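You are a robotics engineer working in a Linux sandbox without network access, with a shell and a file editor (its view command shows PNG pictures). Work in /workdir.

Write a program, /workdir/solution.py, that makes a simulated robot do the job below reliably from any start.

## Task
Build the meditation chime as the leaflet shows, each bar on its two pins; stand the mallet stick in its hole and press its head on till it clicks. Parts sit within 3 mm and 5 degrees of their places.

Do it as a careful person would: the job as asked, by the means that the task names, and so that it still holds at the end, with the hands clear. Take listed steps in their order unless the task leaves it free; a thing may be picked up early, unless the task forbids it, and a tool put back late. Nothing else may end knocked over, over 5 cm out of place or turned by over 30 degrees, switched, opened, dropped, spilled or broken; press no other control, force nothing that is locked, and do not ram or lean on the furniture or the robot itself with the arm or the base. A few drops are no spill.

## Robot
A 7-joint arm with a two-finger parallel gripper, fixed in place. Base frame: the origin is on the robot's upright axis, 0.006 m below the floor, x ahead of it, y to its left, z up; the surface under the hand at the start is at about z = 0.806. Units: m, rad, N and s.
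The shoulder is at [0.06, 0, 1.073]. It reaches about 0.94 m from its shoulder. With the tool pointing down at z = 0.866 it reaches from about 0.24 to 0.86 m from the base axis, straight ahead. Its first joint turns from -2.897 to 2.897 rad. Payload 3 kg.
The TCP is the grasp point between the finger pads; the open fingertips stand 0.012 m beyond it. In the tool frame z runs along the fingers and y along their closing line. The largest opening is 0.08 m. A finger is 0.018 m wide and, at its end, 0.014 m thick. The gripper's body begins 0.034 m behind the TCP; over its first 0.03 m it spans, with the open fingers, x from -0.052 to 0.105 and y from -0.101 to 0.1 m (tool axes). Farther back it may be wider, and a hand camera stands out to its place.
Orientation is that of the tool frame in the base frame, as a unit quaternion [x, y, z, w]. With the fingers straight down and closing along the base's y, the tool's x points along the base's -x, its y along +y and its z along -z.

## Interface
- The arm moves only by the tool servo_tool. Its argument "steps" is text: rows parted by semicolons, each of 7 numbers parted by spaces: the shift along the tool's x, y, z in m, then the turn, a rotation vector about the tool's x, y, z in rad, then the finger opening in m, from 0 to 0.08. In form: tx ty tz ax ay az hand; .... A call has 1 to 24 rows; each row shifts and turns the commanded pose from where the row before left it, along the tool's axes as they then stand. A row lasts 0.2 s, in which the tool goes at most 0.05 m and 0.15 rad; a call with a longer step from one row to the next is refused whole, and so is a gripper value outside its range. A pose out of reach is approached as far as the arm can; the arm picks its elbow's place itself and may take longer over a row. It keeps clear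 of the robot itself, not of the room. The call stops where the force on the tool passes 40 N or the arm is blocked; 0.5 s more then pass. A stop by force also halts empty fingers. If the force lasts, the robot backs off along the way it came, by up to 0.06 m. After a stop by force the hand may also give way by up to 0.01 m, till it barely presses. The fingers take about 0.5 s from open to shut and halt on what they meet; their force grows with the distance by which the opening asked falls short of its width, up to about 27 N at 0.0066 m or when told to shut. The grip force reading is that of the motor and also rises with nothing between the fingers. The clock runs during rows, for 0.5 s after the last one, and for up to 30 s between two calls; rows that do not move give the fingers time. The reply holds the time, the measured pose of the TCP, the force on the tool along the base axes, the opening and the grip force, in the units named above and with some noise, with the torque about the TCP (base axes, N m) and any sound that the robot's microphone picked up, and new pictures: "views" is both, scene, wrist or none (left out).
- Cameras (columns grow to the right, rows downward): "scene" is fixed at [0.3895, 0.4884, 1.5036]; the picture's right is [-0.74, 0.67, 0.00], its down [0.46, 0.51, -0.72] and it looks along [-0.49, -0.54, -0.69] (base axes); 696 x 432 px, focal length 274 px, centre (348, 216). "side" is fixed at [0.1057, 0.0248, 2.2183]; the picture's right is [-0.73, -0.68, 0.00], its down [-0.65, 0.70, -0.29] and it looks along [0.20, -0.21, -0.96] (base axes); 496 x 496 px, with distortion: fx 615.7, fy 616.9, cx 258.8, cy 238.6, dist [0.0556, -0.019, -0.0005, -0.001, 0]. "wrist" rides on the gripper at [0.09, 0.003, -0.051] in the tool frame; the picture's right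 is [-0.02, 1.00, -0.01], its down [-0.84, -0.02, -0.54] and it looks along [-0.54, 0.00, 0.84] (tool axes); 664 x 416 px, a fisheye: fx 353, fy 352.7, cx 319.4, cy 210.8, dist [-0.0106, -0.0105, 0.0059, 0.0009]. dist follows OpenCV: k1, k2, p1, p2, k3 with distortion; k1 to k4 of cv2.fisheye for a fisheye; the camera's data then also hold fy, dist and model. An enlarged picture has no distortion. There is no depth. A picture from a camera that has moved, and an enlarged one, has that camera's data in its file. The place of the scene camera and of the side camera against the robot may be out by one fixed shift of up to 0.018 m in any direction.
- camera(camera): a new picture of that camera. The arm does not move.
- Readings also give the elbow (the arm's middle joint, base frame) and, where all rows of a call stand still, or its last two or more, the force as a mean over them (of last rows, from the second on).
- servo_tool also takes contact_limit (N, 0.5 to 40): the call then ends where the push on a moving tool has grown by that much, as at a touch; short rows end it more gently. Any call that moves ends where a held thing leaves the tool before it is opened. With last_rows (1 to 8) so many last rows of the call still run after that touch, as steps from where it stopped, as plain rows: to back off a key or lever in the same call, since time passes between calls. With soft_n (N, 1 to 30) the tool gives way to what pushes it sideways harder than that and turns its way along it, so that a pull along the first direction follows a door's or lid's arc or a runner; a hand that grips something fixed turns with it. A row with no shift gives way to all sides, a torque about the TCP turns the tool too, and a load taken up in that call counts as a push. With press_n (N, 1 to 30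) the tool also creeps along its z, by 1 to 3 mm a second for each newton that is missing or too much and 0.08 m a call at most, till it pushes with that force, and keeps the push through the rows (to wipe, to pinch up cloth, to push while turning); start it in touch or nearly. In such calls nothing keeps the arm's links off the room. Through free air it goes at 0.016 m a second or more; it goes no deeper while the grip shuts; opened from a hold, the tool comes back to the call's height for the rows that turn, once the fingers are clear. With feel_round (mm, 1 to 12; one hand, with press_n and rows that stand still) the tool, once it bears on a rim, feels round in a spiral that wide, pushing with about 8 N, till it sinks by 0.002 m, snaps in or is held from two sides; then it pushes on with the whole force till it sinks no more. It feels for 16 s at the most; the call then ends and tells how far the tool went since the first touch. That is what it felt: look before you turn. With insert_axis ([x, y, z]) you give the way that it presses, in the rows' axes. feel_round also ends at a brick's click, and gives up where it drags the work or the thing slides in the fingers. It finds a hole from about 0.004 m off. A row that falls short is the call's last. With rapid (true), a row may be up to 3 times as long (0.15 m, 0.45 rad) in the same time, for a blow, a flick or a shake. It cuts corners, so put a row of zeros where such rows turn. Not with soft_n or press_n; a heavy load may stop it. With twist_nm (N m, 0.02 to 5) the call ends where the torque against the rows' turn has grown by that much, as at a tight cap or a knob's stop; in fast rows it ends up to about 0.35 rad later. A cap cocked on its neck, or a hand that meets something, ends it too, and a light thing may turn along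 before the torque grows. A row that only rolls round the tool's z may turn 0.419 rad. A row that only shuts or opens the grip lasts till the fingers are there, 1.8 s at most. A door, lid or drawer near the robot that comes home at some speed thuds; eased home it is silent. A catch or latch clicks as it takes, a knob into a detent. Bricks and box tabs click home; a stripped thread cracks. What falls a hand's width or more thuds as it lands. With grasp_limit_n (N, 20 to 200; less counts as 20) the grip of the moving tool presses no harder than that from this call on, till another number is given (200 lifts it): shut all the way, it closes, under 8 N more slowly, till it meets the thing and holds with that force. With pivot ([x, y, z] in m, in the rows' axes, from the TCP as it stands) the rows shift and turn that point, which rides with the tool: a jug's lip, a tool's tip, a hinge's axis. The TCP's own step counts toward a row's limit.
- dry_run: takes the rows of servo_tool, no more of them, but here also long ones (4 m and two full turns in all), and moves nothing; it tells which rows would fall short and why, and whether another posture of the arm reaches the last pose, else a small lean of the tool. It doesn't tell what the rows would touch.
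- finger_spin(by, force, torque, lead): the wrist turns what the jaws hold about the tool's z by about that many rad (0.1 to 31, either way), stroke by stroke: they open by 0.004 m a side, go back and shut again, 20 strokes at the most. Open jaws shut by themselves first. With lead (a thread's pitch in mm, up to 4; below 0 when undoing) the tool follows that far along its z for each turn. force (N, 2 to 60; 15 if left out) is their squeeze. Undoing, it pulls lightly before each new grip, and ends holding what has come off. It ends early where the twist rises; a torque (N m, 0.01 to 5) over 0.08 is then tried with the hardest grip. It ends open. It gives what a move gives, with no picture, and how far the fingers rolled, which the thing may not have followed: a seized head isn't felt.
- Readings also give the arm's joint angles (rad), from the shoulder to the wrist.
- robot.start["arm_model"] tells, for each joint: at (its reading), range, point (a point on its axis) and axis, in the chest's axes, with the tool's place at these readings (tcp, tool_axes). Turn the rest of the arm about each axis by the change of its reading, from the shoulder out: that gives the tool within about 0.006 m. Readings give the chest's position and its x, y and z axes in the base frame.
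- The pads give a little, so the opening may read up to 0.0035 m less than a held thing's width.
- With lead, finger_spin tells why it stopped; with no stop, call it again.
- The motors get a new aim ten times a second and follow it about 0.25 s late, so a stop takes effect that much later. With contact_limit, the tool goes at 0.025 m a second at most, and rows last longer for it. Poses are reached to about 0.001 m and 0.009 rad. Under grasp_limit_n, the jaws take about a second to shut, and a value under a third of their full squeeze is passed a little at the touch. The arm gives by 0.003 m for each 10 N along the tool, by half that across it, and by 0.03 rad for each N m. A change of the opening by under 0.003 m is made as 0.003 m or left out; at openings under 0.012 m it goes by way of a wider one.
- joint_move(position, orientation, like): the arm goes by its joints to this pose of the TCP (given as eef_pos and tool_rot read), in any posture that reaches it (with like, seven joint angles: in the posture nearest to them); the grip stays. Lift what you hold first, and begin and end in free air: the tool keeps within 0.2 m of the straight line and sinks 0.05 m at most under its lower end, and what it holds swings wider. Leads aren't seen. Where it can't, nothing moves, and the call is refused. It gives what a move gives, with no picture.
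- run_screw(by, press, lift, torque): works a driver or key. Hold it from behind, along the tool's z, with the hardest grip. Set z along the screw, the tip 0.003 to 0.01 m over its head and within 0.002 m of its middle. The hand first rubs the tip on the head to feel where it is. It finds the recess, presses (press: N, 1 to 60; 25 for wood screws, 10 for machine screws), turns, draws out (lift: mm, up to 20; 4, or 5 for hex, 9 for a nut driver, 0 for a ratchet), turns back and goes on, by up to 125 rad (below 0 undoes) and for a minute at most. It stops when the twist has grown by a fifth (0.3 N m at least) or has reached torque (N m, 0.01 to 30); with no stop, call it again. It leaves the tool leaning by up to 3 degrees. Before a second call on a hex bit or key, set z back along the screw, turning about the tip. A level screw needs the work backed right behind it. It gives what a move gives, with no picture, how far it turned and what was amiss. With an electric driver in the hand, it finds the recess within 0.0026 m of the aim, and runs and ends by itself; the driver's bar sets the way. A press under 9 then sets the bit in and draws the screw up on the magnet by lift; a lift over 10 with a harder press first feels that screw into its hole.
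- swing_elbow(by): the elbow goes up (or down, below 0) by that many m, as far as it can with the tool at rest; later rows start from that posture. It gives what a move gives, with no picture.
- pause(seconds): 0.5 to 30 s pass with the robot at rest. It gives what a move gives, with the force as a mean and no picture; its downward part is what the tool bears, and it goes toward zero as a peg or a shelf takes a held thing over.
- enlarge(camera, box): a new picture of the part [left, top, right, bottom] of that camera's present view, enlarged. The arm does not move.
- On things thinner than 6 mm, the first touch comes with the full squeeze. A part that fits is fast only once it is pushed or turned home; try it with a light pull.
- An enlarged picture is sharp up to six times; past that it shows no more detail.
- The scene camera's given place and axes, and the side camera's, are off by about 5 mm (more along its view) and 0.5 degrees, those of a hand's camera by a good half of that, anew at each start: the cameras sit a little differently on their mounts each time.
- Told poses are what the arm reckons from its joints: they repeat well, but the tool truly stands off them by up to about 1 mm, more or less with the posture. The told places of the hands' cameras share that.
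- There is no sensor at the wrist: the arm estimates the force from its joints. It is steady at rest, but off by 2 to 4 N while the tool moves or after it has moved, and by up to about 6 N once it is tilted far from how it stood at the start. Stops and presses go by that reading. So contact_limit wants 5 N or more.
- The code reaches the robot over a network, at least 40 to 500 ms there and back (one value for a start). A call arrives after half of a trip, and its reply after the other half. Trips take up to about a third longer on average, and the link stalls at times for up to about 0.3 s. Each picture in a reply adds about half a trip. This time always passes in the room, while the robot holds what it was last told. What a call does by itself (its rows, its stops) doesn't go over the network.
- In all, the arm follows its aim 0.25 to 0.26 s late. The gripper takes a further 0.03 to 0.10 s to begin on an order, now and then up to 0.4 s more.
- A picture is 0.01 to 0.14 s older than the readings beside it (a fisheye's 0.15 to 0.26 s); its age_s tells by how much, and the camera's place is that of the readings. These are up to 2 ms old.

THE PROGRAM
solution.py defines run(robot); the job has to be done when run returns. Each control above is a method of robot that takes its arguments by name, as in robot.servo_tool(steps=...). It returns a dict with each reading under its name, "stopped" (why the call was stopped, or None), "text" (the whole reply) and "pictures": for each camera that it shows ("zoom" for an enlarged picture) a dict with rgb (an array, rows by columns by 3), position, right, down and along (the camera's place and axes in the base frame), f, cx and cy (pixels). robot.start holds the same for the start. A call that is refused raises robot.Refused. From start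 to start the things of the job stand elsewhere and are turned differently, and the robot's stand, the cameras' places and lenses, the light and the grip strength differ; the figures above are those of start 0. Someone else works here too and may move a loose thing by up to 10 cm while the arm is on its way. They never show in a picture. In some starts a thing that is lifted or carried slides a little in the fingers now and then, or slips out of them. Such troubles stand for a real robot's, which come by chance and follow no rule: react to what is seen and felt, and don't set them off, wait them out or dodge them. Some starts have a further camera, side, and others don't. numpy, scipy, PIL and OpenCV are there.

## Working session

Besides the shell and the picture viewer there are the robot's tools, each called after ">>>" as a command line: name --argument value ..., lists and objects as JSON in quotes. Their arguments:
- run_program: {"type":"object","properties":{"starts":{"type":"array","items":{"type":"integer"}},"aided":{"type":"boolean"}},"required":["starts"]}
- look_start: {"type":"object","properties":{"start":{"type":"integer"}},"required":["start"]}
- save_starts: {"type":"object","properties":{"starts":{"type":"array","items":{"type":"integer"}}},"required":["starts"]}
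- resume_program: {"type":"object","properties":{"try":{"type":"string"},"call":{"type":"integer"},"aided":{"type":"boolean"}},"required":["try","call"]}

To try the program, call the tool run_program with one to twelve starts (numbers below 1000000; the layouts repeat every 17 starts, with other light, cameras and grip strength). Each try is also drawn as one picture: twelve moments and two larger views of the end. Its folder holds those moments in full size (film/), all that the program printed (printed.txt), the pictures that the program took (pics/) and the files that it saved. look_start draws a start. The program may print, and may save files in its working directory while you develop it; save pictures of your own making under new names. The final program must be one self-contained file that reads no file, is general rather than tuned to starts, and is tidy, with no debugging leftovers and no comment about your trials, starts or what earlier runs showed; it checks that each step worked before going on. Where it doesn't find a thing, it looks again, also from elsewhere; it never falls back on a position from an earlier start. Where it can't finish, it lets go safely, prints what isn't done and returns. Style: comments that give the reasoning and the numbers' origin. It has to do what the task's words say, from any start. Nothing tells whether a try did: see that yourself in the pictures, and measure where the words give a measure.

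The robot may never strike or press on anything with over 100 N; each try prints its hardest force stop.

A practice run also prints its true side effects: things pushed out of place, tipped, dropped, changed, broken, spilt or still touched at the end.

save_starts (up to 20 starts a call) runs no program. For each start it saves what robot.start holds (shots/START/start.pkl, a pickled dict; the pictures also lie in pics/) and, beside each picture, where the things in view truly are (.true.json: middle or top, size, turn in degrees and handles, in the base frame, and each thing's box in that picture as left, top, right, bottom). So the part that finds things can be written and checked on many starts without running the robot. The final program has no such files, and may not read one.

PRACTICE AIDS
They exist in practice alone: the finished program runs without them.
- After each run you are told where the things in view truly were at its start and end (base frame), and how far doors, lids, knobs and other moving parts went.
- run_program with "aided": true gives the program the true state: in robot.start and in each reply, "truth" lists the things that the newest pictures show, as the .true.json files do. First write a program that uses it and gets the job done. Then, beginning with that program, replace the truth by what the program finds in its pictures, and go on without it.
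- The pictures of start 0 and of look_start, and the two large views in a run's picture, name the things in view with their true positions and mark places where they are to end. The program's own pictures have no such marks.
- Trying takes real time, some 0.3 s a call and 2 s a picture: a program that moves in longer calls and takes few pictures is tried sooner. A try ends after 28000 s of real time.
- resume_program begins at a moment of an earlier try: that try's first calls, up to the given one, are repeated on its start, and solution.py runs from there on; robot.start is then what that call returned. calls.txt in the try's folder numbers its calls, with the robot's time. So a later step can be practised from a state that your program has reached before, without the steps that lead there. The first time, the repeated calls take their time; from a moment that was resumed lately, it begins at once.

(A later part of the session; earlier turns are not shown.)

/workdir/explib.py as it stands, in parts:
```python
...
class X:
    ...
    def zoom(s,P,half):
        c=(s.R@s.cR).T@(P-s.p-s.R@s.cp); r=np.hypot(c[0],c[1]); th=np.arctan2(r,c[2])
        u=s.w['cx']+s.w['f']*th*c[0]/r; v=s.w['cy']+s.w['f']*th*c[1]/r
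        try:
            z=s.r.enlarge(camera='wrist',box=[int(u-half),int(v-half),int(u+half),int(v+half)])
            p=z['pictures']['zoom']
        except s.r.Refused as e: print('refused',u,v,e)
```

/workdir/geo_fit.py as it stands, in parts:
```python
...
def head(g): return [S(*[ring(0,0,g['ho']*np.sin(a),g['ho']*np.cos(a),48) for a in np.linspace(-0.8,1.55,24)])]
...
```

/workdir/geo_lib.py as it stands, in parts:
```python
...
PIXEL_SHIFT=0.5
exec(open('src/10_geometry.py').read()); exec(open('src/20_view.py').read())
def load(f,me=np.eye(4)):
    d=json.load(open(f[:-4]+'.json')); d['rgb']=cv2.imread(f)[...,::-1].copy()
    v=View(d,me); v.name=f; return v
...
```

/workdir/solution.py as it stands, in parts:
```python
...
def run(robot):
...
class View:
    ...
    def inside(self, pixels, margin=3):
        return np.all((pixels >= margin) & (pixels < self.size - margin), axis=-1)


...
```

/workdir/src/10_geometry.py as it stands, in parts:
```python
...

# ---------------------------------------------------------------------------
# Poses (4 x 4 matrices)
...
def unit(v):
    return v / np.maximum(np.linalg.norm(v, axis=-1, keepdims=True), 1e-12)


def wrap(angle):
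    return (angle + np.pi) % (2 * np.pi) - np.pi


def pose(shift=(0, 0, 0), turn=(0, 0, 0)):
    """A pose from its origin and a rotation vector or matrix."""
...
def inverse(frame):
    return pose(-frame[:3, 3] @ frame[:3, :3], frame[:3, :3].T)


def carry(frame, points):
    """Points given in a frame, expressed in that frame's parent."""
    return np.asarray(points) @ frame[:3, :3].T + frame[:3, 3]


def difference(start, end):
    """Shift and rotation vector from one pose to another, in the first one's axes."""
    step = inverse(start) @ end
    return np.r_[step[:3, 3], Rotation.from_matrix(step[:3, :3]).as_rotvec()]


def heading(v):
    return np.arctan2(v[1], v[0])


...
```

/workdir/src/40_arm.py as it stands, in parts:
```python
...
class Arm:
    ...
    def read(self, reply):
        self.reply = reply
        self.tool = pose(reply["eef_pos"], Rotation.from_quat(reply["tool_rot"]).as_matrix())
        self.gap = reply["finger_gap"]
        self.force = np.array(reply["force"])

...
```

View /workdir/v/a.png

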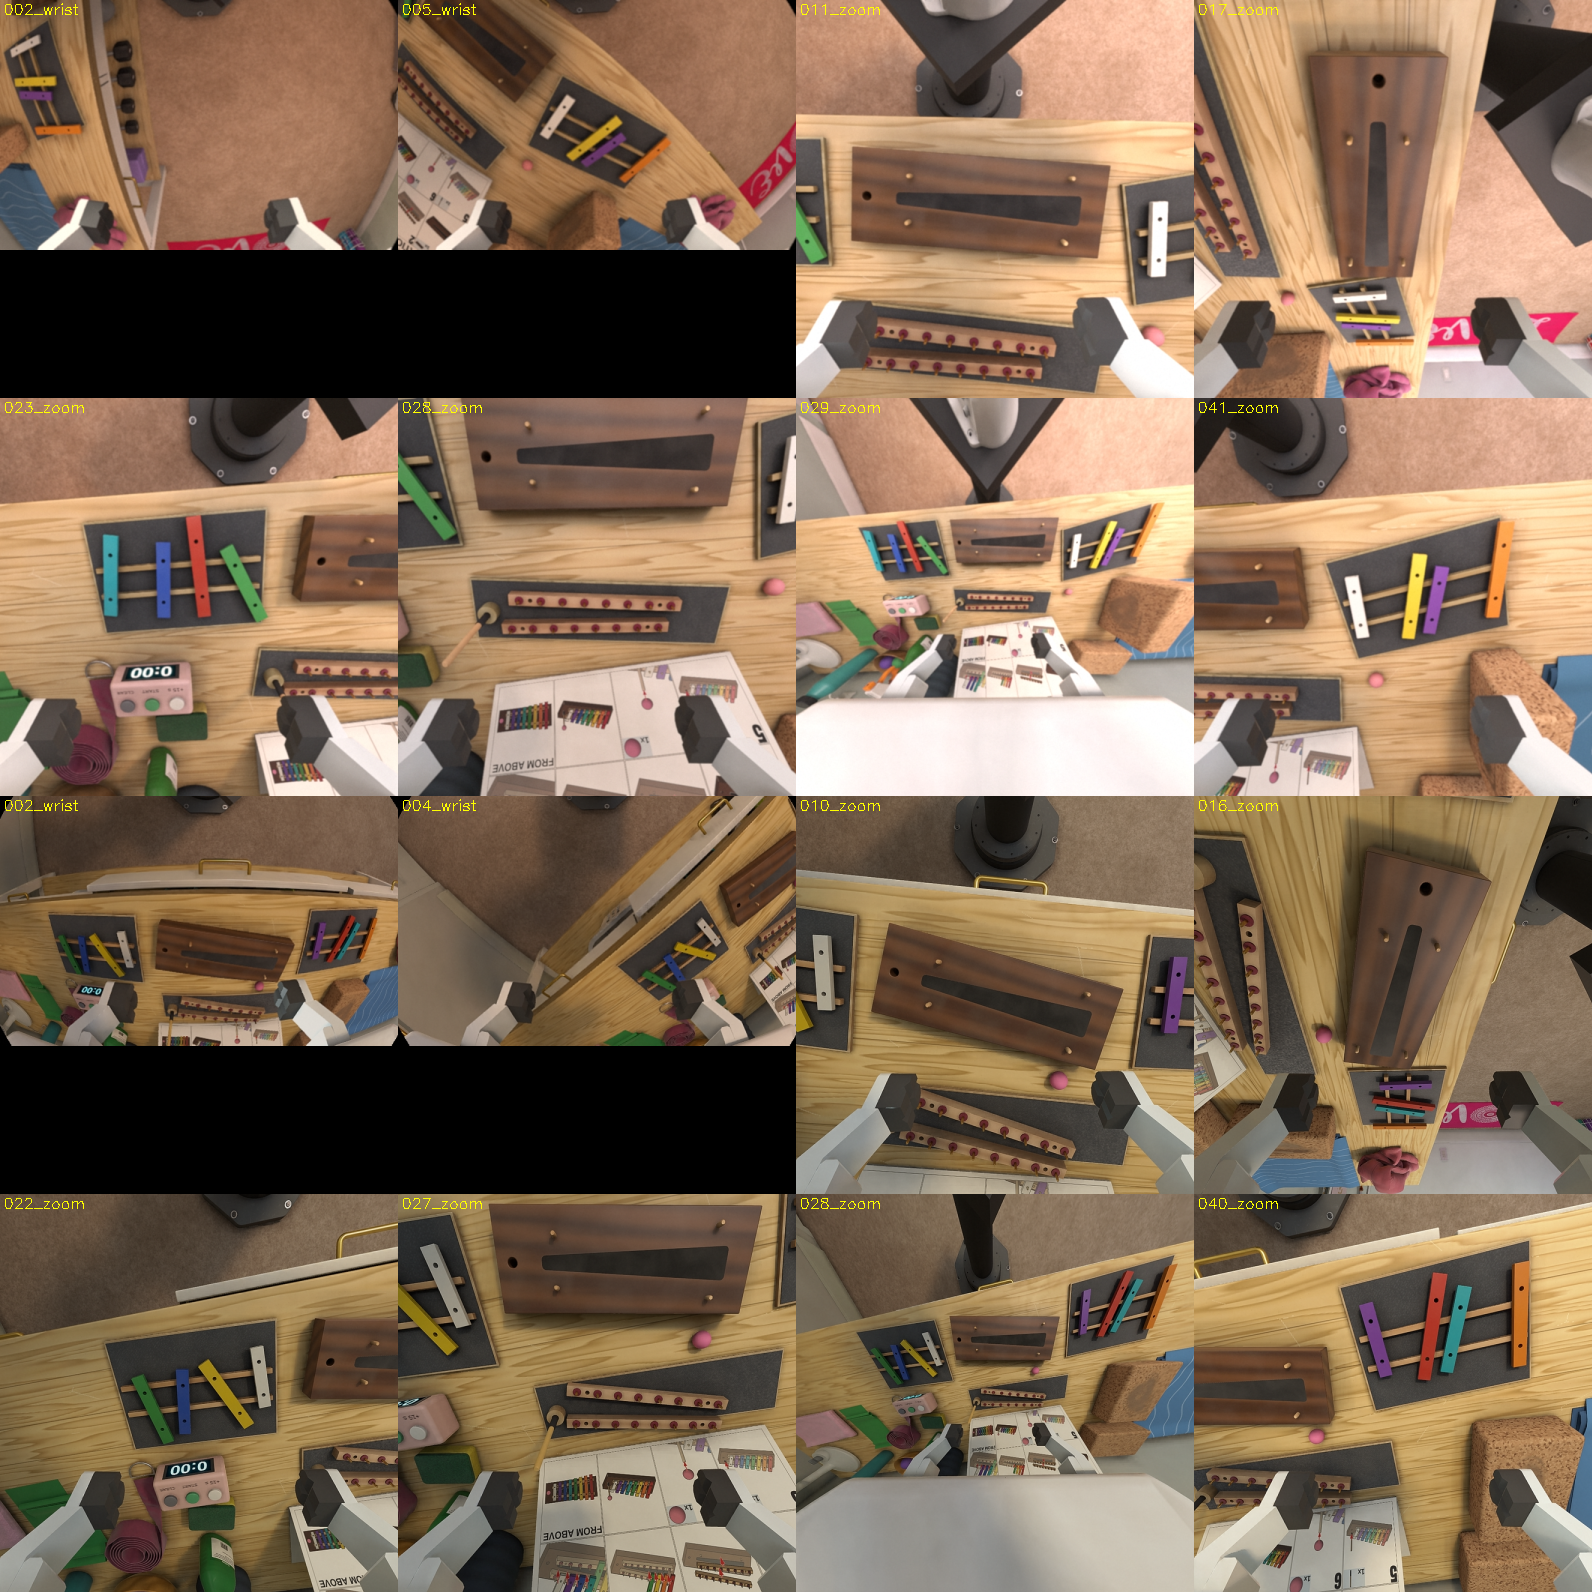

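```bash
cd /workdir && cat > src/00_head.py <<'EOF'
"""Build the meditation chime: two bridges, eight bars, the mallet stick and its head.

Everything is measured with the hand camera. Each part is a small model of convex
solids. It is found by its outline on the bench and then fitted to the edges in the
pictures: where it lies, once more in the fingers, and again on its seat. Views of the
base from several sides first give the kit's size and the error of the camera's mount.
"""
import itertools

import cv2
import numpy as np
from scipy import fft
from scipy.optimize import least_squares
from scipy.spatial import ConvexHull
from scipy.spatial.transform import Rotation

MM = 0.001
UP = np.array([0.0, 0.0, 1.0])

# From the robot's description.
WIDE = 0.08            # largest opening
MAX_ROWS = 24          # rows in one servo_tool call
FINGERTIP = 0.012      # fingertips beyond the TCP
BENCH_GUESS = 0.80     # only where the first search looks; the true height is measured


EOF
python3 - <<'EOF'
s=open('src/10_geometry.py').read()
s=s[s.index('# ------'):]
open('src/10_geometry.py','w').write(s)
EOF
cat > src/15_parts.py <<'EOF'
# ---------------------------------------------------------------------------
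# Models. Lengths are in mm, measured in enlarged pictures of the kit and scaled to a
# pin pitch of 34 mm. All parts of a kit share one size factor, found anew in each run.
# ---------------------------------------------------------------------------

PITCH = 34.0
FIRST_PIN = -132.3                          # along the base, from its middle
DOWELS = ((-115.3, 41.4), (88.7, 29.8))     # one bridge's pair; the other's is mirrored
STICK_HOLE = 144.3
BASE_HEIGHT, DOWEL_HEIGHT = 36.0, 12.4
BRIDGE_HEIGHT, FELT_HEIGHT, PIN_HEIGHT = 17.7, 2.0, 16.2
BAR_THICKNESS = 7.9
STICK_LENGTH, HOLDER_HEIGHT = 149.7, 19.5
HEAD_RADIUS, HEAD_FLAT = 14.0, 10.3         # the flat with the socket, below the centre
BOARD_HEIGHT, RAIL_HEIGHT = 8.0, 17.0       # what the loose parts lie on, over the bench

# The leaflet's order, longest bar first. A paint is a hue, its play (both in degrees)
# and a least saturation; it only guides the search, the length tells the bars apart.
BAR_PAINTS = {"red": (2, 16, 0.4), "orange": (27, 12, 0.62), "yellow": (52, 12, 0.6),
              "green": (120, 35, 0.3), "teal": (182, 24, 0.3), "blue": (228, 22, 0.35),
              "purple": (283, 28, 0.3), "white": "white"}
HEAD_PAINT = (340, 22, 0.25)


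class Part:
    """A rigid thing: convex solids, and flat outlines (marks) that face along its z."""

    def __init__(self, name, solids, marks=(), paint=None, turns=2):
        self.name, self.paint = name, paint
        self.turns = turns      # in how many turns about its z it looks alike; 0: in all
        self.drawing = ([np.vstack(solid) for solid in solids], [np.array(m, float) for m in marks])
        self.pose = None
        self.resize(1.0)

    def resize(self, size):
        self.solids, self.marks = ([p * size * MM for p in shapes] for shapes in self.drawing)
        self.planes = [np.unique(ConvexHull(s).equations.round(7), axis=0) for s in self.solids]
        self.corners = np.vstack(self.solids)

    @property
    def place(self):
        return self.pose[:3, 3]

    def distance(self, points):
        """How far the points are outside the part at least; negative inside."""
        local = carry(inverse(self.pose), points)
        return np.min([(local @ p[:, :3].T + p[:, 3]).max(axis=1) for p in self.planes], axis=0)

    def hides(self, points, eye):
        """Which of the points lie behind the part, seen from the eye."""
        points, eye = carry(inverse(self.pose), points), carry(inverse(self.pose), eye)
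        rays = unit(points - eye)
        hidden = np.zeros(len(points), bool)
        for solid, planes in zip(self.solids, self.planes):
            middle = solid.mean(axis=0)
            passes = np.linalg.norm(np.cross(rays, middle - eye), axis=1)
            near = np.flatnonzero(passes < np.linalg.norm(solid - middle, axis=1).max())
            # Shrunk by 0.05 mm, a solid doesn't hide its own outline.
            outside = points[near] @ planes[:, :3].T + planes[:, 3] + 0.05 * MM
            slope = (eye - points[near]) @ planes[:, :3].T + 1e-15
            crossing = -outside / slope
            enters = np.where(slope < 0, crossing, 0).max(axis=1, initial=0)
            hidden[near] |= enters < np.where(slope > 0, crossing, 1).min(axis=1, initial=1)
        return hidden

    def outline(self, eye):
        """Points and tangents along the silhouettes and marks, and each point's shape number."""
        eye = carry(inverse(self.pose), eye)
        loops = [mark for mark in self.marks if eye[2] > mark[0, 2]]
        for solid in self.solids:
            sight = unit(solid.mean(axis=0) - eye)
            across = np.linalg.svd(sight[None])[2][1:]
            flat = (solid - eye) @ across.T / ((solid - eye) @ sight)[:, None]
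            loops.append(solid[cv2.convexHull(np.float32(flat * 1000), returnPoints=False).ravel()])
        points, tangents, shapes = [], [], []
        for number, loop in enumerate(loops):
            sides = np.roll(loop, -1, axis=0) - loop
            lengths = np.linalg.norm(np.cross(sides, unit(loop - eye)), axis=1)
            ends = np.cumsum(lengths)
            # The limits keep a small hole from being outvoted by a long edge.
            count = int(np.clip(ends[-1] / (1.2 * MM), 24, 140))
            along = (np.arange(count) + 0.5) * ends[-1] / count
            side = np.searchsorted(ends, along)
            points.append(loop[side] + sides[side] * (1 - (ends[side] - along) / lengths[side])[:, None])
            tangents.append(unit(sides[side]))
            shapes.append(np.full(count, number))
        return (carry(self.pose, np.vstack(points)), np.vstack(tangents) @ self.pose[:3, :3].T,
                np.concatenate(shapes))

    def skin(self):
        """Points over the part's surface, some 3 mm apart, for clearance checks."""
        points = []
        for solid in self.solids:
            lower, upper = np.split(solid, 2)
            if len(solid) == 8:
                low, high = solid.min(axis=0), solid.max(axis=0)
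                grid = np.stack(np.meshgrid(*(np.linspace(a, b, int((b - a) / (3 * MM)) + 2)
                                              for a, b in zip(low, high))), -1).reshape(-1, 3)
                points.append(grid[np.any((grid == low) | (grid == high), axis=1)])
            else:
                steps = int(np.ptp(solid[:, 2]) / (3 * MM)) + 2
                points.extend(np.linspace(lower[::3], upper[::3], steps))
        return carry(self.pose, np.vstack(points))


def ring(x, y, z, radius):
    angles = np.arange(24) * np.pi / 12
    return np.column_stack([x + radius * np.cos(angles), y + radius * np.sin(angles), np.full(24, z)])


def rod(x, y, *levels):
    """A round solid from (height, radius) pairs."""
    return [ring(x, y, z, radius) for z, radius in levels]


def plate(x0, x1, y0, y1, z):
    return np.array([(x0, y0, z), (x1, y0, z), (x1, y1, z), (x0, y1, z)], float)


def block(length, width, height):
    """Top and bottom of a box whose top's middle is the origin."""
    return [plate(-length / 2, length / 2, -width / 2, width / 2, z) for z in (0, -height)]


def make_base():
    body = block(329, 123.1, 34)
    dowels = [rod(x, side * y, (0, 3), (5, 3), (10.6, 3), (DOWEL_HEIGHT, 1.95))
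              for x, y in DOWELS for side in (-1, 1)]
    black_wedge = [(-133.5, -20, 0), (106.8, -8, 0), (106.8, 8, 0), (-133.5, 20, 0)]
    return Part("base", [body] + dowels, [black_wedge, ring(STICK_HOLE, 0, 0, 5.95)], turns=1)


def make_bridge():
    body = block(271.6, 18.05, BRIDGE_HEIGHT)
    # A bridge runs 3.3 degrees askew on the base, so its own pitch is a little longer.
    pitch = PITCH * 1.0016
    pins = (np.arange(8) - 3.5) * pitch
    solids = [body] + [rod(x, 0, (0, 6.8), (FELT_HEIGHT, 6.8)) for x in pins]
    solids += [rod(x, 0, (FELT_HEIGHT, 1.9), (8, 1.9), (14.7, 1.9), (PIN_HEIGHT, 0.95)) for x in pins]
    return Part("bridge", solids, [ring(side * 3 * pitch, 0, 0, 3.47) for side in (-1, 1)])


def make_bar(number, colour):
    length = 153.4 - 6.97 * number
    # The holes are at the nodes of the bar's first mode, 0.224 of its length from the ends.
    holes = [ring(side * 0.2765 * length, 0, 0, 3.03) for side in (-1, 1)]
    return Part(colour + " bar", [block(length, 20, BAR_THICKNESS)], holes, BAR_PAINTS[colour])


def make_stick():
    """The origin is the middle of the top end."""
    foot = -STICK_LENGTH
    shaft = rod(0, 0, (foot + 52, 4.03), (foot + 100, 4.03), (-1.9, 4.03), (0, 2.85))
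    sleeve = rod(0, 0, (foot, 4), (foot + 2, 5.5), (foot + 48, 5.5), (foot + 52, 4.03))
    return Part("stick", [shaft, sleeve], turns=0)


def make_holder():
    return Part("stick's holder", [rod(0, 0, (-HOLDER_HEIGHT, 15.1), (0, 15.1))],
                [ring(0, 0, 0, 6)], turns=0)


def make_head():
    """The origin is the ball's centre."""
    latitudes = np.linspace(-np.arcsin(HEAD_FLAT / HEAD_RADIUS), 1.5, 14)
    levels = zip(HEAD_RADIUS * np.sin(latitudes), HEAD_RADIUS * np.cos(latitudes))
    return Part("head", [rod(0, 0, *levels)], paint=HEAD_PAINT, turns=0)


def make_hand(opening, tool, fingers=True, body=True):
    """The gripper in the tool frame, from the description and from pictures of it."""
    solids = []
    for side in (-1, 1) * fingers:
        def level(half_width, inner, outer, z):
            pad = opening / 2 / MM
            return plate(-half_width, half_width, side * (pad + inner), side * (pad + outer), z)
        solids += [[level(9, 0, 14.3, 12), level(9, 0, 14.3, -6)],
                   [level(10, 8, 15.5, -6), level(11, 11, 26, -23), level(11, 11, 26, -34)]]
    if body:
        solids += [[plate(-20, 20, -101, 101, -34), plate(-29, 29, -103, 103, -108)],
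                   [plate(-53, -25, -50, 50, -46), plate(-53, -25, -50, 50, -84)],
                   [plate(76, 110, -17, 17, -48), plate(25, 110, -17, 17, -98)],
                   [plate(-48, 48, -90, 90, -108), plate(-70, 70, -90, 90, -260)]]
    hand = Part("hand", solids)
    hand.pose = tool
    return hand


EOF
cat > src/20_view.py <<'EOF'
# ---------------------------------------------------------------------------
# Measuring in the hand camera's pictures
# ---------------------------------------------------------------------------

def told_pose(picture):
    axes = np.column_stack([picture["right"], picture["down"], picture["along"]])
    return pose(picture["position"], Rotation.from_matrix(axes).as_matrix())


def lookup(image, pixels):
    return cv2.remap(image, np.float32(pixels), None, cv2.INTER_LINEAR, borderMode=cv2.BORDER_REPLICATE)


class View:
    """An enlarged picture (it has no distortion), with the hand as it then stood."""

    def __init__(self, picture, mount_error, hand):
        self.rgb = np.ascontiguousarray(picture["rgb"], np.uint8)
        # Differences of logarithms are contrasts, alike in light and shade;
        # the offset keeps the grain in dark areas from counting as edges.
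        self.log = np.log(self.rgb.astype(np.float32) + 25)
        self.f = picture["f"]
        self.centre = np.array([picture["cx"], picture["cy"]]) - 0.5
        self.told = told_pose(picture)
        self.pose = self.told @ mount_error
        self.hand = hand

    @property
    def eye(self):
        return self.pose[:3, 3]

    def project(self, points):
        local = (points - self.eye) @ self.pose[:3, :3]
        return local[..., :2] / np.maximum(local[..., 2:], MM) * self.f + self.centre

    def shows(self, points):
        """Which points fall inside the picture and beside the hand, by 15 mrad or more."""
        free = np.zeros(self.rgb.shape[:2], np.uint8)
        free[5:-5, 5:-5] = 1
        for solid in self.hand.solids[:5]:
            hull = cv2.convexHull(np.int32(self.project(carry(self.hand.pose, solid))))
            cv2.fillConvexPoly(free, hull, 0)
            cv2.polylines(free, [hull], True, 0, int(0.03 * self.f))
        pixels = np.clip(np.int32(self.project(points)), 0, np.array(free.shape[::-1]) - 1)
        return free[pixels[..., 1], pixels[..., 0]] > 0

    def on_plane(self, frame, half, cell):
        """The picture laid onto a square in a frame's xy plane, and where it is valid."""
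        steps = np.arange(-half, half, cell)
        grid = np.stack([*np.meshgrid(steps, steps), np.zeros((len(steps),) * 2)], axis=-1)
        points = carry(frame, grid)
        cell_pixels = cell * self.f / np.linalg.norm(frame[:3, 3] - self.eye)
        smooth = cv2.GaussianBlur(self.rgb, (0, 0), max(0.4 * cell_pixels, 0.3))
        return lookup(smooth, self.project(points)), self.shows(points), points


def nearest_edges(view, points, tangents, reach):
    """For each outline point, the likeliest edge across the outline within about `reach`.

    Gives the direction across, the edge's offset along it, a weight from 0 to 1 and
    the length that a pixel covers there.
    """
    across = unit(np.cross(tangents, points - view.eye))
    along = np.cross(unit(points - view.eye), across)
    pixels = view.project(points)
    per_across, per_along = ((view.project(points + 1e-4 * way) - pixels) / 1e-4 for way in (across, along))
    pixel = 1 / np.linalg.norm(per_across, axis=1)
    reach = np.maximum(reach, 1.2 * pixel)[:, None]
    step = np.maximum(reach / 3, pixel[:, None])
    ticks = np.arange(-10, 11)
    line = pixels[:, None] + (per_across * step)[:, None] * ticks[:, None]
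    profile = np.mean([lookup(view.log, line + (per_along * step * k)[:, None]) for k in (-1, -0.5, 0, 0.5, 1)], axis=0)
    contrast = np.linalg.norm(profile[:, 2:] - profile[:, :-2], axis=2)
    before, here, after = contrast[:, :-2], contrast[:, 1:-1], contrast[:, 2:]
    vertex = np.clip(0.5 * (before - after) / np.minimum(before - 2 * here + after, -1e-9), -1, 1)
    offsets = (ticks[2:-2] + vertex) * step
    # Wood grain has contrasts of about 0.1, the parts' outlines of 0.3 and more.
    strength = (here > before) * (here >= after) * here ** 2 / (here ** 2 + 0.15 ** 2)
    likelihood = strength * np.exp(-0.5 * (offsets / reach) ** 2)
    best = np.arange(len(points)), likelihood.argmax(axis=1)
    return across, offsets[best], likelihood[best] ** 2 / (likelihood.sum(axis=1) + 0.01), pixel


def visible_outline(parts, view, others):
    """The parts' outline where the view can see it, in the first part's frame."""
    outlines = [part.outline(view.eye) for part in parts]
    points, tangents = (np.vstack([outline[k] for outline in outlines]) for k in (0, 1))
    shapes = np.concatenate([outline[2] + 100 * k for k, outline in enumerate(outlines)])
    seen = view.shows(points)
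    for part in (*parts, *others):
        seen[seen] = ~part.hides(points[seen], view.eye)
    frame = parts[0].pose
    return carry(inverse(frame), points[seen]), tangents[seen] @ frame[:3, :3], shapes[seen]


def shift_parts(parts, new_pose):
    """Put the first part at a pose and take the others along."""
    motion = new_pose @ inverse(parts[0].pose)
    motion[:3, :3] = Rotation.from_matrix(motion[:3, :3]).as_matrix()
    for part in parts:
        part.pose = motion @ part.pose
    parts[0].pose = new_pose


def support(parts, views, others=()):
    """How much of the outline lies on edges, from 0 to 1; holes and pins count like bodies."""
    shares = []
    for view in views:
        points, tangents, shapes = visible_outline(parts, view, others)
        if len(points) >= 10:
            frame = parts[0].pose
            weight = nearest_edges(view, carry(frame, points), tangents @ frame[:3, :3].T, 0.4 * MM)[2]
            shares += [(np.mean(weight[shapes == s] > 0.25), min(np.sum(shapes == s), 40))
                       for s in np.unique(shapes)]
    return float(np.average([s[0] for s in shares], weights=[s[1] for s in shares])) if shares else 0.0


def fit(parts, views, slack, others=(), reaches=(3, 1.5, 0.7, 0.35)):
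    """Move the parts, as one body, till their outline lies on the pictures' edges.

    `slack` is how far the first part may be expected to shift (mm) and turn (mrad) along
    its own axes. The search for edges narrows through `reaches` (mm). Gives the support.
    """
    start = parts[0].pose
    stiffness = 1 / (np.array(slack) * MM) ** 2
    for reach in np.array(reaches) * MM:
        outlines = [(view, *visible_outline(parts, view, others)[:2]) for view in views]
        frame = parts[0].pose
        for _ in range(4):
            matrix, vector = np.diag(stiffness), stiffness * difference(frame, start)
            for view, points, tangents in outlines:
                if len(points) < 10:
                    continue
                across, offset, weight, pixel = nearest_edges(
                    view, carry(frame, points), tangents @ frame[:3, :3].T, reach)
                across = across @ frame[:3, :3]
                slopes = np.hstack([across, np.cross(points, across)])
                # Neighbouring points err together: a view counts as 60 free measurements.
                weight = weight * min(1, 60 / len(points)) / ((reach / 3) ** 2 + (pixel / 3) ** 2)
                matrix += slopes.T @ (slopes * weight[:, None])
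                vector += slopes.T @ (weight * offset)
            change = np.linalg.solve(matrix, vector)
            frame = frame @ pose(change[:3], change[3:])
        shift_parts(parts, frame)
    return support(parts, views, others)


def fit_from(starts, parts, views, slack, others=(), enough=0.8):
    """Fit from several poses and keep the best; stop early at one that is clearly right."""
    best, best_pose = 0.0, parts[0].pose
    for start in starts:
        shift_parts(parts, start)
        found = fit(parts, views, slack, others)
        if found > best + 0.01:
            best, best_pose = found, parts[0].pose
        if best > enough:
            break
    shift_parts(parts, best_pose)
    return best


def paint_likeness(rgb, paint):
    hue, saturation, value = cv2.split(cv2.cvtColor(np.float32(rgb / 255), cv2.COLOR_RGB2HSV))
    if paint == "white":
        return np.clip((0.4 - saturation) / 0.15, 0, 1) * np.clip((value / np.median(value) - 0.7) / 0.2, 0, 1)
    centre, play, least = paint
    off = np.degrees(wrap(np.radians(hue - centre)))
    return np.exp(-(off / play) ** 4) * np.clip((saturation - least) / 0.2 + 0.5, 0, 1)


def search(part, view, middle, half, lying=np.eye(4), others=(), cell=2 * MM, count=3):
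    """The likeliest (score, pose) of a part whose origin is about level with `middle`.

    The outline from above is matched, in every turn, against the picture laid onto
    that level. Edge directions are squared as complex numbers, so that it doesn't
    matter which side of an edge is the darker one.
    """
    rgb, valid, places = view.on_plane(pose(middle), half, cell)
    log = np.log(np.float32(rgb) + 25)
    slope = (cv2.Sobel(log, -1, 1, 0) + 1j * cv2.Sobel(log, -1, 0, 1)) / 4
    edges = valid * (slope ** 2).sum(axis=2) / ((abs(slope) ** 2).sum(axis=2) + 0.2 ** 2)
    paint = valid * paint_likeness(rgb, part.paint) if part.paint else None
    if part.paint and paint.sum() * cell ** 2 < (12 * MM) ** 2:
        return []

    kept = part.pose
    part.pose = lying if kept is None else kept
    shift_parts([part, *others], lying)
    points, tangents, _ = part.outline(10 * UP)
    seen = ~np.any([thing.hides(points, 10 * UP) for thing in (part, *others)], axis=0)
    shift_parts([part, *others], lying if kept is None else kept)
    part.pose = kept
    points, normals = points[seen] @ (1, 1j, 0) / cell, unit(tangents[seen, :2]) @ (1j, -1)

    size = fft.next_fast_len(len(rgb) + int(abs(points).max()))

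    def spectrum(at, values):
        stencil = np.zeros((size, size), np.complex64)
        np.add.at(stencil, (np.int32(at.imag.round()) % size, np.int32(at.real.round()) % size), values)
        return fft.fft2(stencil).conj() / len(at)

    edges = fft.fft2(np.complex64(edges), (size, size))
    paint = fft.fft2(np.complex64(paint), (size, size)) if part.paint else None
    turns = part.turns if lying[2, 2] > 0.9 else 1
    angles = np.arange(0, 2 * np.pi / turns, 1.6 / abs(points).max()) if turns else [0.0]
    score, turn = np.full(valid.shape, -1.0), np.zeros(valid.shape)
    for angle in angles:
        spin = np.exp(1j * angle)
        match = edges * spectrum(points * spin, (normals * spin) ** 2)
        if part.paint:
            # The paint has to fill the outline, and to end soon outside it.
            inner = np.r_[points * 0.85, points * 0.4]
            outer = points * (1 + 4 / abs(points.real).max()) + 1j * points.imag * 0.8 * (turns > 0)
            match = match / 2 + paint * (spectrum(inner * spin, 1) - spectrum(outer * spin, 0.7)) / 2
        match = fft.ifft2(match).real[:len(rgb), :len(rgb)]
        turn[match > score] = angle
        score = np.maximum(score, match)
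    found = []
    for _ in range(count):
        best = np.unravel_index(score.argmax(), score.shape)
        found.append((score[best], pose(places[best], (0, 0, turn[best])) @ lying))
        score[np.linalg.norm(places - places[best], axis=2) < 14 * MM] = -1
    return found


def stereo_points(first, second, middle, half):
    """Points on whatever stands on the bench, from two views side by side.

    Laid onto the bench's plane, the two pictures differ only by a shift along their
    baseline, which grows with a thing's height.
    """
    cell = 1.25 * MM
    frame = pose(middle, (0, 0, heading(second.eye - first.eye)))
    (left, left_valid, places), (right, right_valid, _) = (v.on_plane(frame, half, cell) for v in (first, second))
    right = np.uint8(np.clip(right * (left[left_valid].mean(0) / right[right_valid].mean(0)), 0, 255))
    matcher = cv2.StereoSGBM_create(-4, 80, 5, P1=300, P2=2400, disp12MaxDiff=1, uniquenessRatio=12,
                                    speckleWindowSize=400, speckleRange=1, mode=cv2.STEREO_SGBM_MODE_HH)
    pad = ((0, 0), (80, 4), (0, 0))
    shift = matcher.compute(np.pad(left, pad), np.pad(right, pad))[:, 80:-4] / 16
    rows, columns = np.indices(shift.shape)
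    left_valid, right_valid = (cv2.erode(np.uint8(v), np.ones((7, 7))) > 0 for v in (left_valid, right_valid))
    good = left_valid & right_valid[rows, np.clip(columns - np.int32(shift), 0, len(left) - 1)] & (shift > 0)
    good[1::2] = good[:, 1::2] = False
    share = shift[good] * cell / (shift[good] * cell + np.linalg.norm(second.eye - first.eye))
    return places[good] + (first.eye - places[good]) * share[:, None]


EOF
cat > dev/off.py <<'EOF'
import json,glob,sys,time,os
for f in sorted(glob.glob('/workdir/src/[0-3]*.py')): exec(compile(open(f).read(),f,'exec'))
np.set_printoptions(precision=2,suppress=True,linewidth=170)
def pic(f):
    d=json.load(open(f[:-4]+'.json')); d['rgb']=cv2.imread(f)[...,::-1].copy(); return d
def draw(view,parts,others=()):
    im=view.rgb[...,::-1].copy()
    for p in parts:
        if p.pose is None: continue
        P,T,_=visible_outline([p],view,[o for o in (*parts,*others) if o is not p and o.pose is not None])
        if not len(P): continue
        P=carry(p.pose,P); w=nearest_edges(view,P,T@p.pose[:3,:3].T,0.4*MM)[2]
        for q,ww in zip(view.project(P),w): cv2.circle(im,(int(q[0]*16),int(q[1]*16)),12,(0,255,0) if ww>0.25 else (255,0,255),-1,cv2.LINE_AA,4)
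    return im
def sheet(ims,n,out,sc=1):
    ims=[cv2.resize(i,None,fx=sc,fy=sc,interpolation=cv2.INTER_AREA) for i in ims]
    while len(ims)%n: ims.append(ims[0]*0)
    cv2.imwrite(out,np.vstack([np.hstack(ims[i:i+n]) for i in range(0,len(ims),n)]))
EOF
cat > dev/t1.py <<'EOF'
exec(open('dev/off.py').read())
import pickle
ims=[]
for st in (0,3,6,13):
    D=f'runs/006_start{st}/'; T=json.load(open(D+'truth.json')); s0=pickle.load(open(f'shots/{st}/start.pkl','rb'))
    mount=inverse(pose(s0['eef_pos'],Rotation.from_quat(s0['tool_rot']).as_matrix()))@told_pose(s0['pictures']['wrist'])
    Z=[pic(f) for f in sorted(glob.glob(D+'pics/*zoom.png'))]; Z=[View(z,np.eye(4),make_hand(0.08,told_pose(z)@inverse(mount))) for z in Z if z['f']>300]
    tb=[t for t in T if t['name']=='chime base'][0]; size=tb['size'][0]/0.329; desk=tb['foot_top_z'][0]
    base=make_base(); t0=time.time()
    print('==',st,size,[(round(float(s),2),(p[:2,3]-tb['centre'][:2])*1000,round(np.degrees(heading(p[:3,0]))-tb['yaw'])%360) for s,p in search(base,Z[0],np.r_[tb['centre'][:2],0.836],0.35,cell=4*MM)],time.time()-t0)
    bars=[make_bar(i,c) for i,c in enumerate(BAR_PAINTS)]
    tbars=sorted([t for t in T if t['name']=='chime bar'],key=lambda t:-t['size'][1])
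    g=lambda n:[t for t in T if t['name']==n]
    for part,h,tr in [(b,25,[t]) for b,t in zip(bars,tbars)]+[(make_bridge(),26,g('pin bridge')),(make_holder(),27.5,g('mallet stick')),(make_head(),14,g('mallet head'))]:
        part.resize(size); R=[]; t0=time.time()
        for k in (4,6,8,10):
            v=Z[k]; z=desk+h*size*MM; a=v.pose[:3,2]; mid=v.eye+a*(z-v.eye[2])/a[2]
            R+=[(s,p,k) for s,p in search(part,v,mid,0.3)]
        R.sort(key=lambda r:-r[0]); o=''; t1=time.time()
        for s,p,k in R[:6]:
            part.pose=p; e0=min(np.linalg.norm(p[:2,3]-t['centre'][:2]) for t in tr)
            f=fit([part],Z[k:k+2],[10,10,10,50,50,100]); e=min(np.linalg.norm(part.place[:2]-t['centre'][:2]) for t in tr)
            o+=f' | {s:.2f} {f:.2f} '+(f'{e*1000:.0f}' if e<0.02 else 'X')
        print(f'{part.name[:8]:8s}',o,f' {t1-t0:.1f}s {time.time()-t1:.1f}s')
    B=pose(np.r_[tb['centre'][:2],desk],(0,0,np.radians(tb['yaw']))); im=np.zeros((260,480),'f4')
    for k in (4,6,8,10):
        v=Z[k]; a=v.pose[:3,2]; mid=v.eye+a*(desk-v.eye[2])/a[2]
        if np.linalg.norm(Z[k].eye-Z[k+1].eye)<0.04: continue
        P=carry(inverse(B),stereo_points(Z[k],Z[k+1],mid,0.35)); i=np.int32(200-P[:,1]/0.0025); j=np.int32(P[:,0]/0.0025+240); ok=(i>=0)&(i<260)&(j>=0)&(j<480)
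        np.maximum.at(im,(i[ok],j[ok]),P[ok,2])
    ims.append(cv2.applyColorMap(np.uint8(np.clip(im/0.2,0,1)*255),cv2.COLORMAP_TURBO))
sheet(ims,2,'v/a.png',1.5)
EOF
python3 dev/t1.py
```

```text
== 0 0.9635258358662614 [(0.63, array([ 2., -2.]), 359), (0.44, array([22., 18.]), 1), (0.43, array([-22., -26.]), 1)] 0.13083291053771973
red bar   | 0.81 1.00 2 | 0.64 0.39 13 | 0.63 0.38 13 | 0.45 0.75 X | 0.44 0.77 X | 0.44 0.74 X  1.6s 0.2s
orange b  | 0.79 0.98 1 | 0.61 0.36 X | 0.60 0.51 4 | 0.45 0.93 1 | 0.44 0.43 X | 0.40 0.45 X  1.3s 0.2s
yellow b  | 0.81 1.00 0 | 0.67 0.84 0 | 0.63 0.39 15 | 0.59 0.36 X | 0.52 0.44 X | 0.45 0.39 X  0.7s 0.2s
green ba  | 0.80 1.00 1 | 0.64 1.00 3 | 0.62 1.00 1 | 0.60 0.37 14 | 0.59 0.50 X | 0.57 0.47 14  0.6s 0.2s
teal bar  | 0.84 0.99 2 | 0.64 0.47 X | 0.63 0.37 18 | 0.36 0.80 X | 0.35 0.78 X | 0.34 0.76 X  0.7s 0.2s
blue bar  | 0.80 1.00 2 | 0.62 0.52 7 | 0.60 0.44 X | 0.32 0.69 X | 0.32 0.83 X | 0.31 0.59 X  0.6s 0.2s
purple b  | 0.80 1.00 1 | 0.79 0.92 0 | 0.61 0.45 X | 0.60 0.48 X | 0.60 0.34 12 | 0.60 0.41 X  0.8s 0.2s
white ba  | 0.87 1.00 1 | 0.86 0.86 1 | 0.63 0.45 X | 0.62 0.44 X | 0.61 0.43 X | 0.60 0.48 X  1.0s 0.2s
bridge    | 0.54 0.97 2 | 0.52 0.95 1 | 0.44 0.76 X | 0.27 0.97 2 | 0.26 0.99 3 | 0.24 0.56 X  1.3s 0.5s
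stick's   | 0.60 0.69 X | 0.60 0.81 2 | 0.58 0.47 X | 0.55 0.35 X | 0.45 0.77 X | 0.45 0.75 X  0.1s 0.2s
head      | 0.63 0.58 X | 0.60 0.44 X | 0.54 0.63 5 | 0.53 0.74 2 | 0.48 0.73 11 | 0.47 0.55 X  0.1s 0.1s
== 3 0.9696048632218844 [(0.52, array([-6.,  6.]), 359), (0.46, array([  6., -10.]), 359), (0.42, array([-18.,  18.]), 1)] 0.13003230094909668
red bar   | 0.80 1.00 1 | 0.78 0.96 2 | 0.63 0.42 20 | 0.62 0.37 16 | 0.61 0.40 12 | 0.60 0.49 19  1.5s 0.2s
orange b  | 0.82 1.00 1 | 0.62 0.42 10 | 0.61 0.38 13 | 0.39 0.91 X | 0.37 0.91 X | 0.36 0.93 X  1.4s 0.2s
yellow b  | 0.81 0.99 1 | 0.61 0.37 15 | 0.60 0.43 X | 0.33 0.91 X | 0.33 0.70 X | 0.33 0.63 X  0.8s 0.2s
green ba  | 0.82 0.99 2 | 0.63 0.38 15 | 0.61 0.34 18 | 0.43 0.50 X | 0.41 0.49 X | 0.40 0.40 X  1.0s 0.2s
teal bar  | 0.83 1.00 1 | 0.76 1.00 1 | 0.62 0.47 X | 0.62 0.39 11 | 0.61 0.36 15 | 0.61 0.59 X  1.0s 0.2s
blue bar  | 0.80 0.98 1 | 0.60 0.37 13 | 0.60 0.43 X | 0.36 0.48 X | 0.36 0.93 X | 0.33 0.66 X  0.6s 0.2s
purple b  | 0.79 1.00 2 | 0.59 0.49 X | 0.58 0.44 X | 0.34 0.78 X | 0.32 0.75 X | 0.30 0.73 X  0.6s 0.2s
white ba  | 0.84 0.95 1 | 0.71 1.00 2 | 0.62 0.45 X | 0.62 0.42 X | 0.58 0.45 X | 0.48 0.46 20  1.0s 0.2s
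bridge    | 0.60 0.99 0 | 0.59 0.98 1 | 0.58 0.96 1 | 0.55 0.98 1 | 0.47 0.79 X | 0.47 0.80 X  1.3s 0.6s
stick's   | 0.63 0.86 2 | 0.60 0.46 X | 0.57 0.88 0 | 0.55 0.66 X | 0.51 0.61 X | 0.50 0.86 X  0.1s 0.2s
head      | 0.64 0.95 2 | 0.63 0.89 3 | 0.62 0.91 2 | 0.59 0.92 7 | 0.51 0.75 X | 0.50 0.62 X  0.1s 0.1s
== 6 0.9756838905775076 [(0.58, array([2., 6.]), 359), (0.41, array([-14.,  26.]), 1), (0.39, array([10., -6.]), 1)] 0.14099764823913574
red bar   | 0.79 1.00 4 | 0.62 0.37 18 | 0.61 0.39 8 | 0.44 0.68 X | 0.42 0.43 X | 0.39 0.78 X  1.6s 0.2s
orange b  | 0.85 0.99 4 | 0.65 0.45 X | 0.65 0.51 2 | 0.36 0.38 X | 0.35 0.97 X | 0.35 0.87 X  1.4s 0.2s
yellow b  | 0.83 1.00 3 | 0.63 0.37 X | 0.63 0.37 12 | 0.56 0.58 X | 0.54 1.00 4 | 0.54 0.48 X  1.3s 0.2s
green ba  | 0.80 1.00 4 | 0.61 0.36 10 | 0.60 0.38 X | 0.41 0.39 X | 0.38 0.47 X | 0.36 0.51 X  1.0s 0.2s
teal bar  | 0.83 0.99 3 | 0.62 0.36 13 | 0.61 0.42 X | 0.35 0.77 X | 0.33 0.96 X | 0.31 0.76 X  1.2s 0.2s
blue bar  | 0.80 1.00 3 | 0.61 0.44 X | 0.60 0.34 11 | 0.35 0.86 X | 0.33 0.66 X | 0.33 0.77 X  0.8s 0.2s
purple b  | 0.82 1.00 4 | 0.62 0.47 X | 0.59 0.43 X | 0.53 0.45 X | 0.49 1.00 3 | 0.44 0.32 X  0.8s 0.2s
white ba  | 0.84 0.98 3 | 0.80 1.00 4 | 0.60 0.47 X | 0.60 0.41 X | 0.58 0.50 X | 0.58 0.46 18  1.0s 0.2s
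bridge    | 0.57 0.98 4 | 0.55 0.98 4 | 0.52 0.98 4 | 0.50 0.98 4 | 0.46 0.80 X | 0.45 0.86 X  1.3s 0.6s
stick's   | 0.67 0.86 5 | 0.62 0.53 X | 0.58 0.50 X | 0.56 0.80 4 | 0.54 0.82 X | 0.49 0.70 X  0.1s 0.2s
head      | 0.80 0.99 6 | 0.79 0.99 5 | 0.77 0.96 4 | 0.56 1.00 X | 0.46 1.00 X | 0.44 0.51 X  0.1s 0.1s
== 13 1.0790273556231003 [(0.5, array([ -2., -10.]), 1), (0.4, array([186.,  94.]), 171), (0.39, array([-6., 10.]), 1)] 0.1335155963897705
red bar   | 0.78 0.99 4 | 0.74 0.99 3 | 0.60 0.39 17 | 0.60 0.40 14 | 0.58 0.40 9 | 0.57 0.43 X  1.7s 0.2s
orange b  | 0.77 1.00 3 | 0.58 0.38 17 | 0.57 0.39 10 | 0.38 0.78 X | 0.36 0.74 X | 0.36 0.84 X  1.2s 0.2s
yellow b  | 0.75 0.96 3 | 0.57 0.47 X | 0.57 0.54 4 | 0.32 0.71 X | 0.32 0.90 X | 0.32 0.75 X  0.8s 0.2s
green ba  | 0.82 1.00 4 | 0.61 0.39 16 | 0.61 0.37 10 | 0.36 0.45 X | 0.36 0.54 X | 0.34 0.46 X  0.7s 0.2s
teal bar  | 0.84 1.00 3 | 0.80 1.00 4 | 0.62 0.39 20 | 0.62 0.48 X | 0.62 0.36 15 | 0.62 0.56 X  1.3s 0.2s
blue bar  | 0.82 1.00 3 | 0.82 0.99 2 | 0.63 0.39 13 | 0.62 0.37 14 | 0.61 0.41 X | 0.61 0.39 17  1.1s 0.2s
purple b  | 0.74 1.00 3 | 0.71 1.00 3 | 0.54 0.79 3 | 0.54 0.42 X | 0.54 0.37 16 | 0.52 0.36 11  1.1s 0.2s
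white ba  | 0.78 0.99 3 | 0.76 1.00 3 | 0.61 0.44 X | 0.59 0.32 20 | 0.57 0.52 X | 0.56 0.77 X  1.1s 0.2s
bridge    | 0.60 0.99 3 | 0.58 0.99 3 | 0.50 0.83 X | 0.41 0.99 2 | 0.35 0.83 X | 0.35 0.70 X  1.3s 0.6s
stick's   | 0.89 0.96 19 | 0.88 1.00 X | 0.67 0.46 X | 0.58 0.49 X | 0.49 0.48 X | 0.48 0.42 X  0.1s 0.1s
head      | 0.89 1.00 3 | 0.77 0.97 4 | 0.72 0.99 4 | 0.62 0.71 X | 0.61 0.70 X | 0.58 0.56 X  0.1s 0.1s
```

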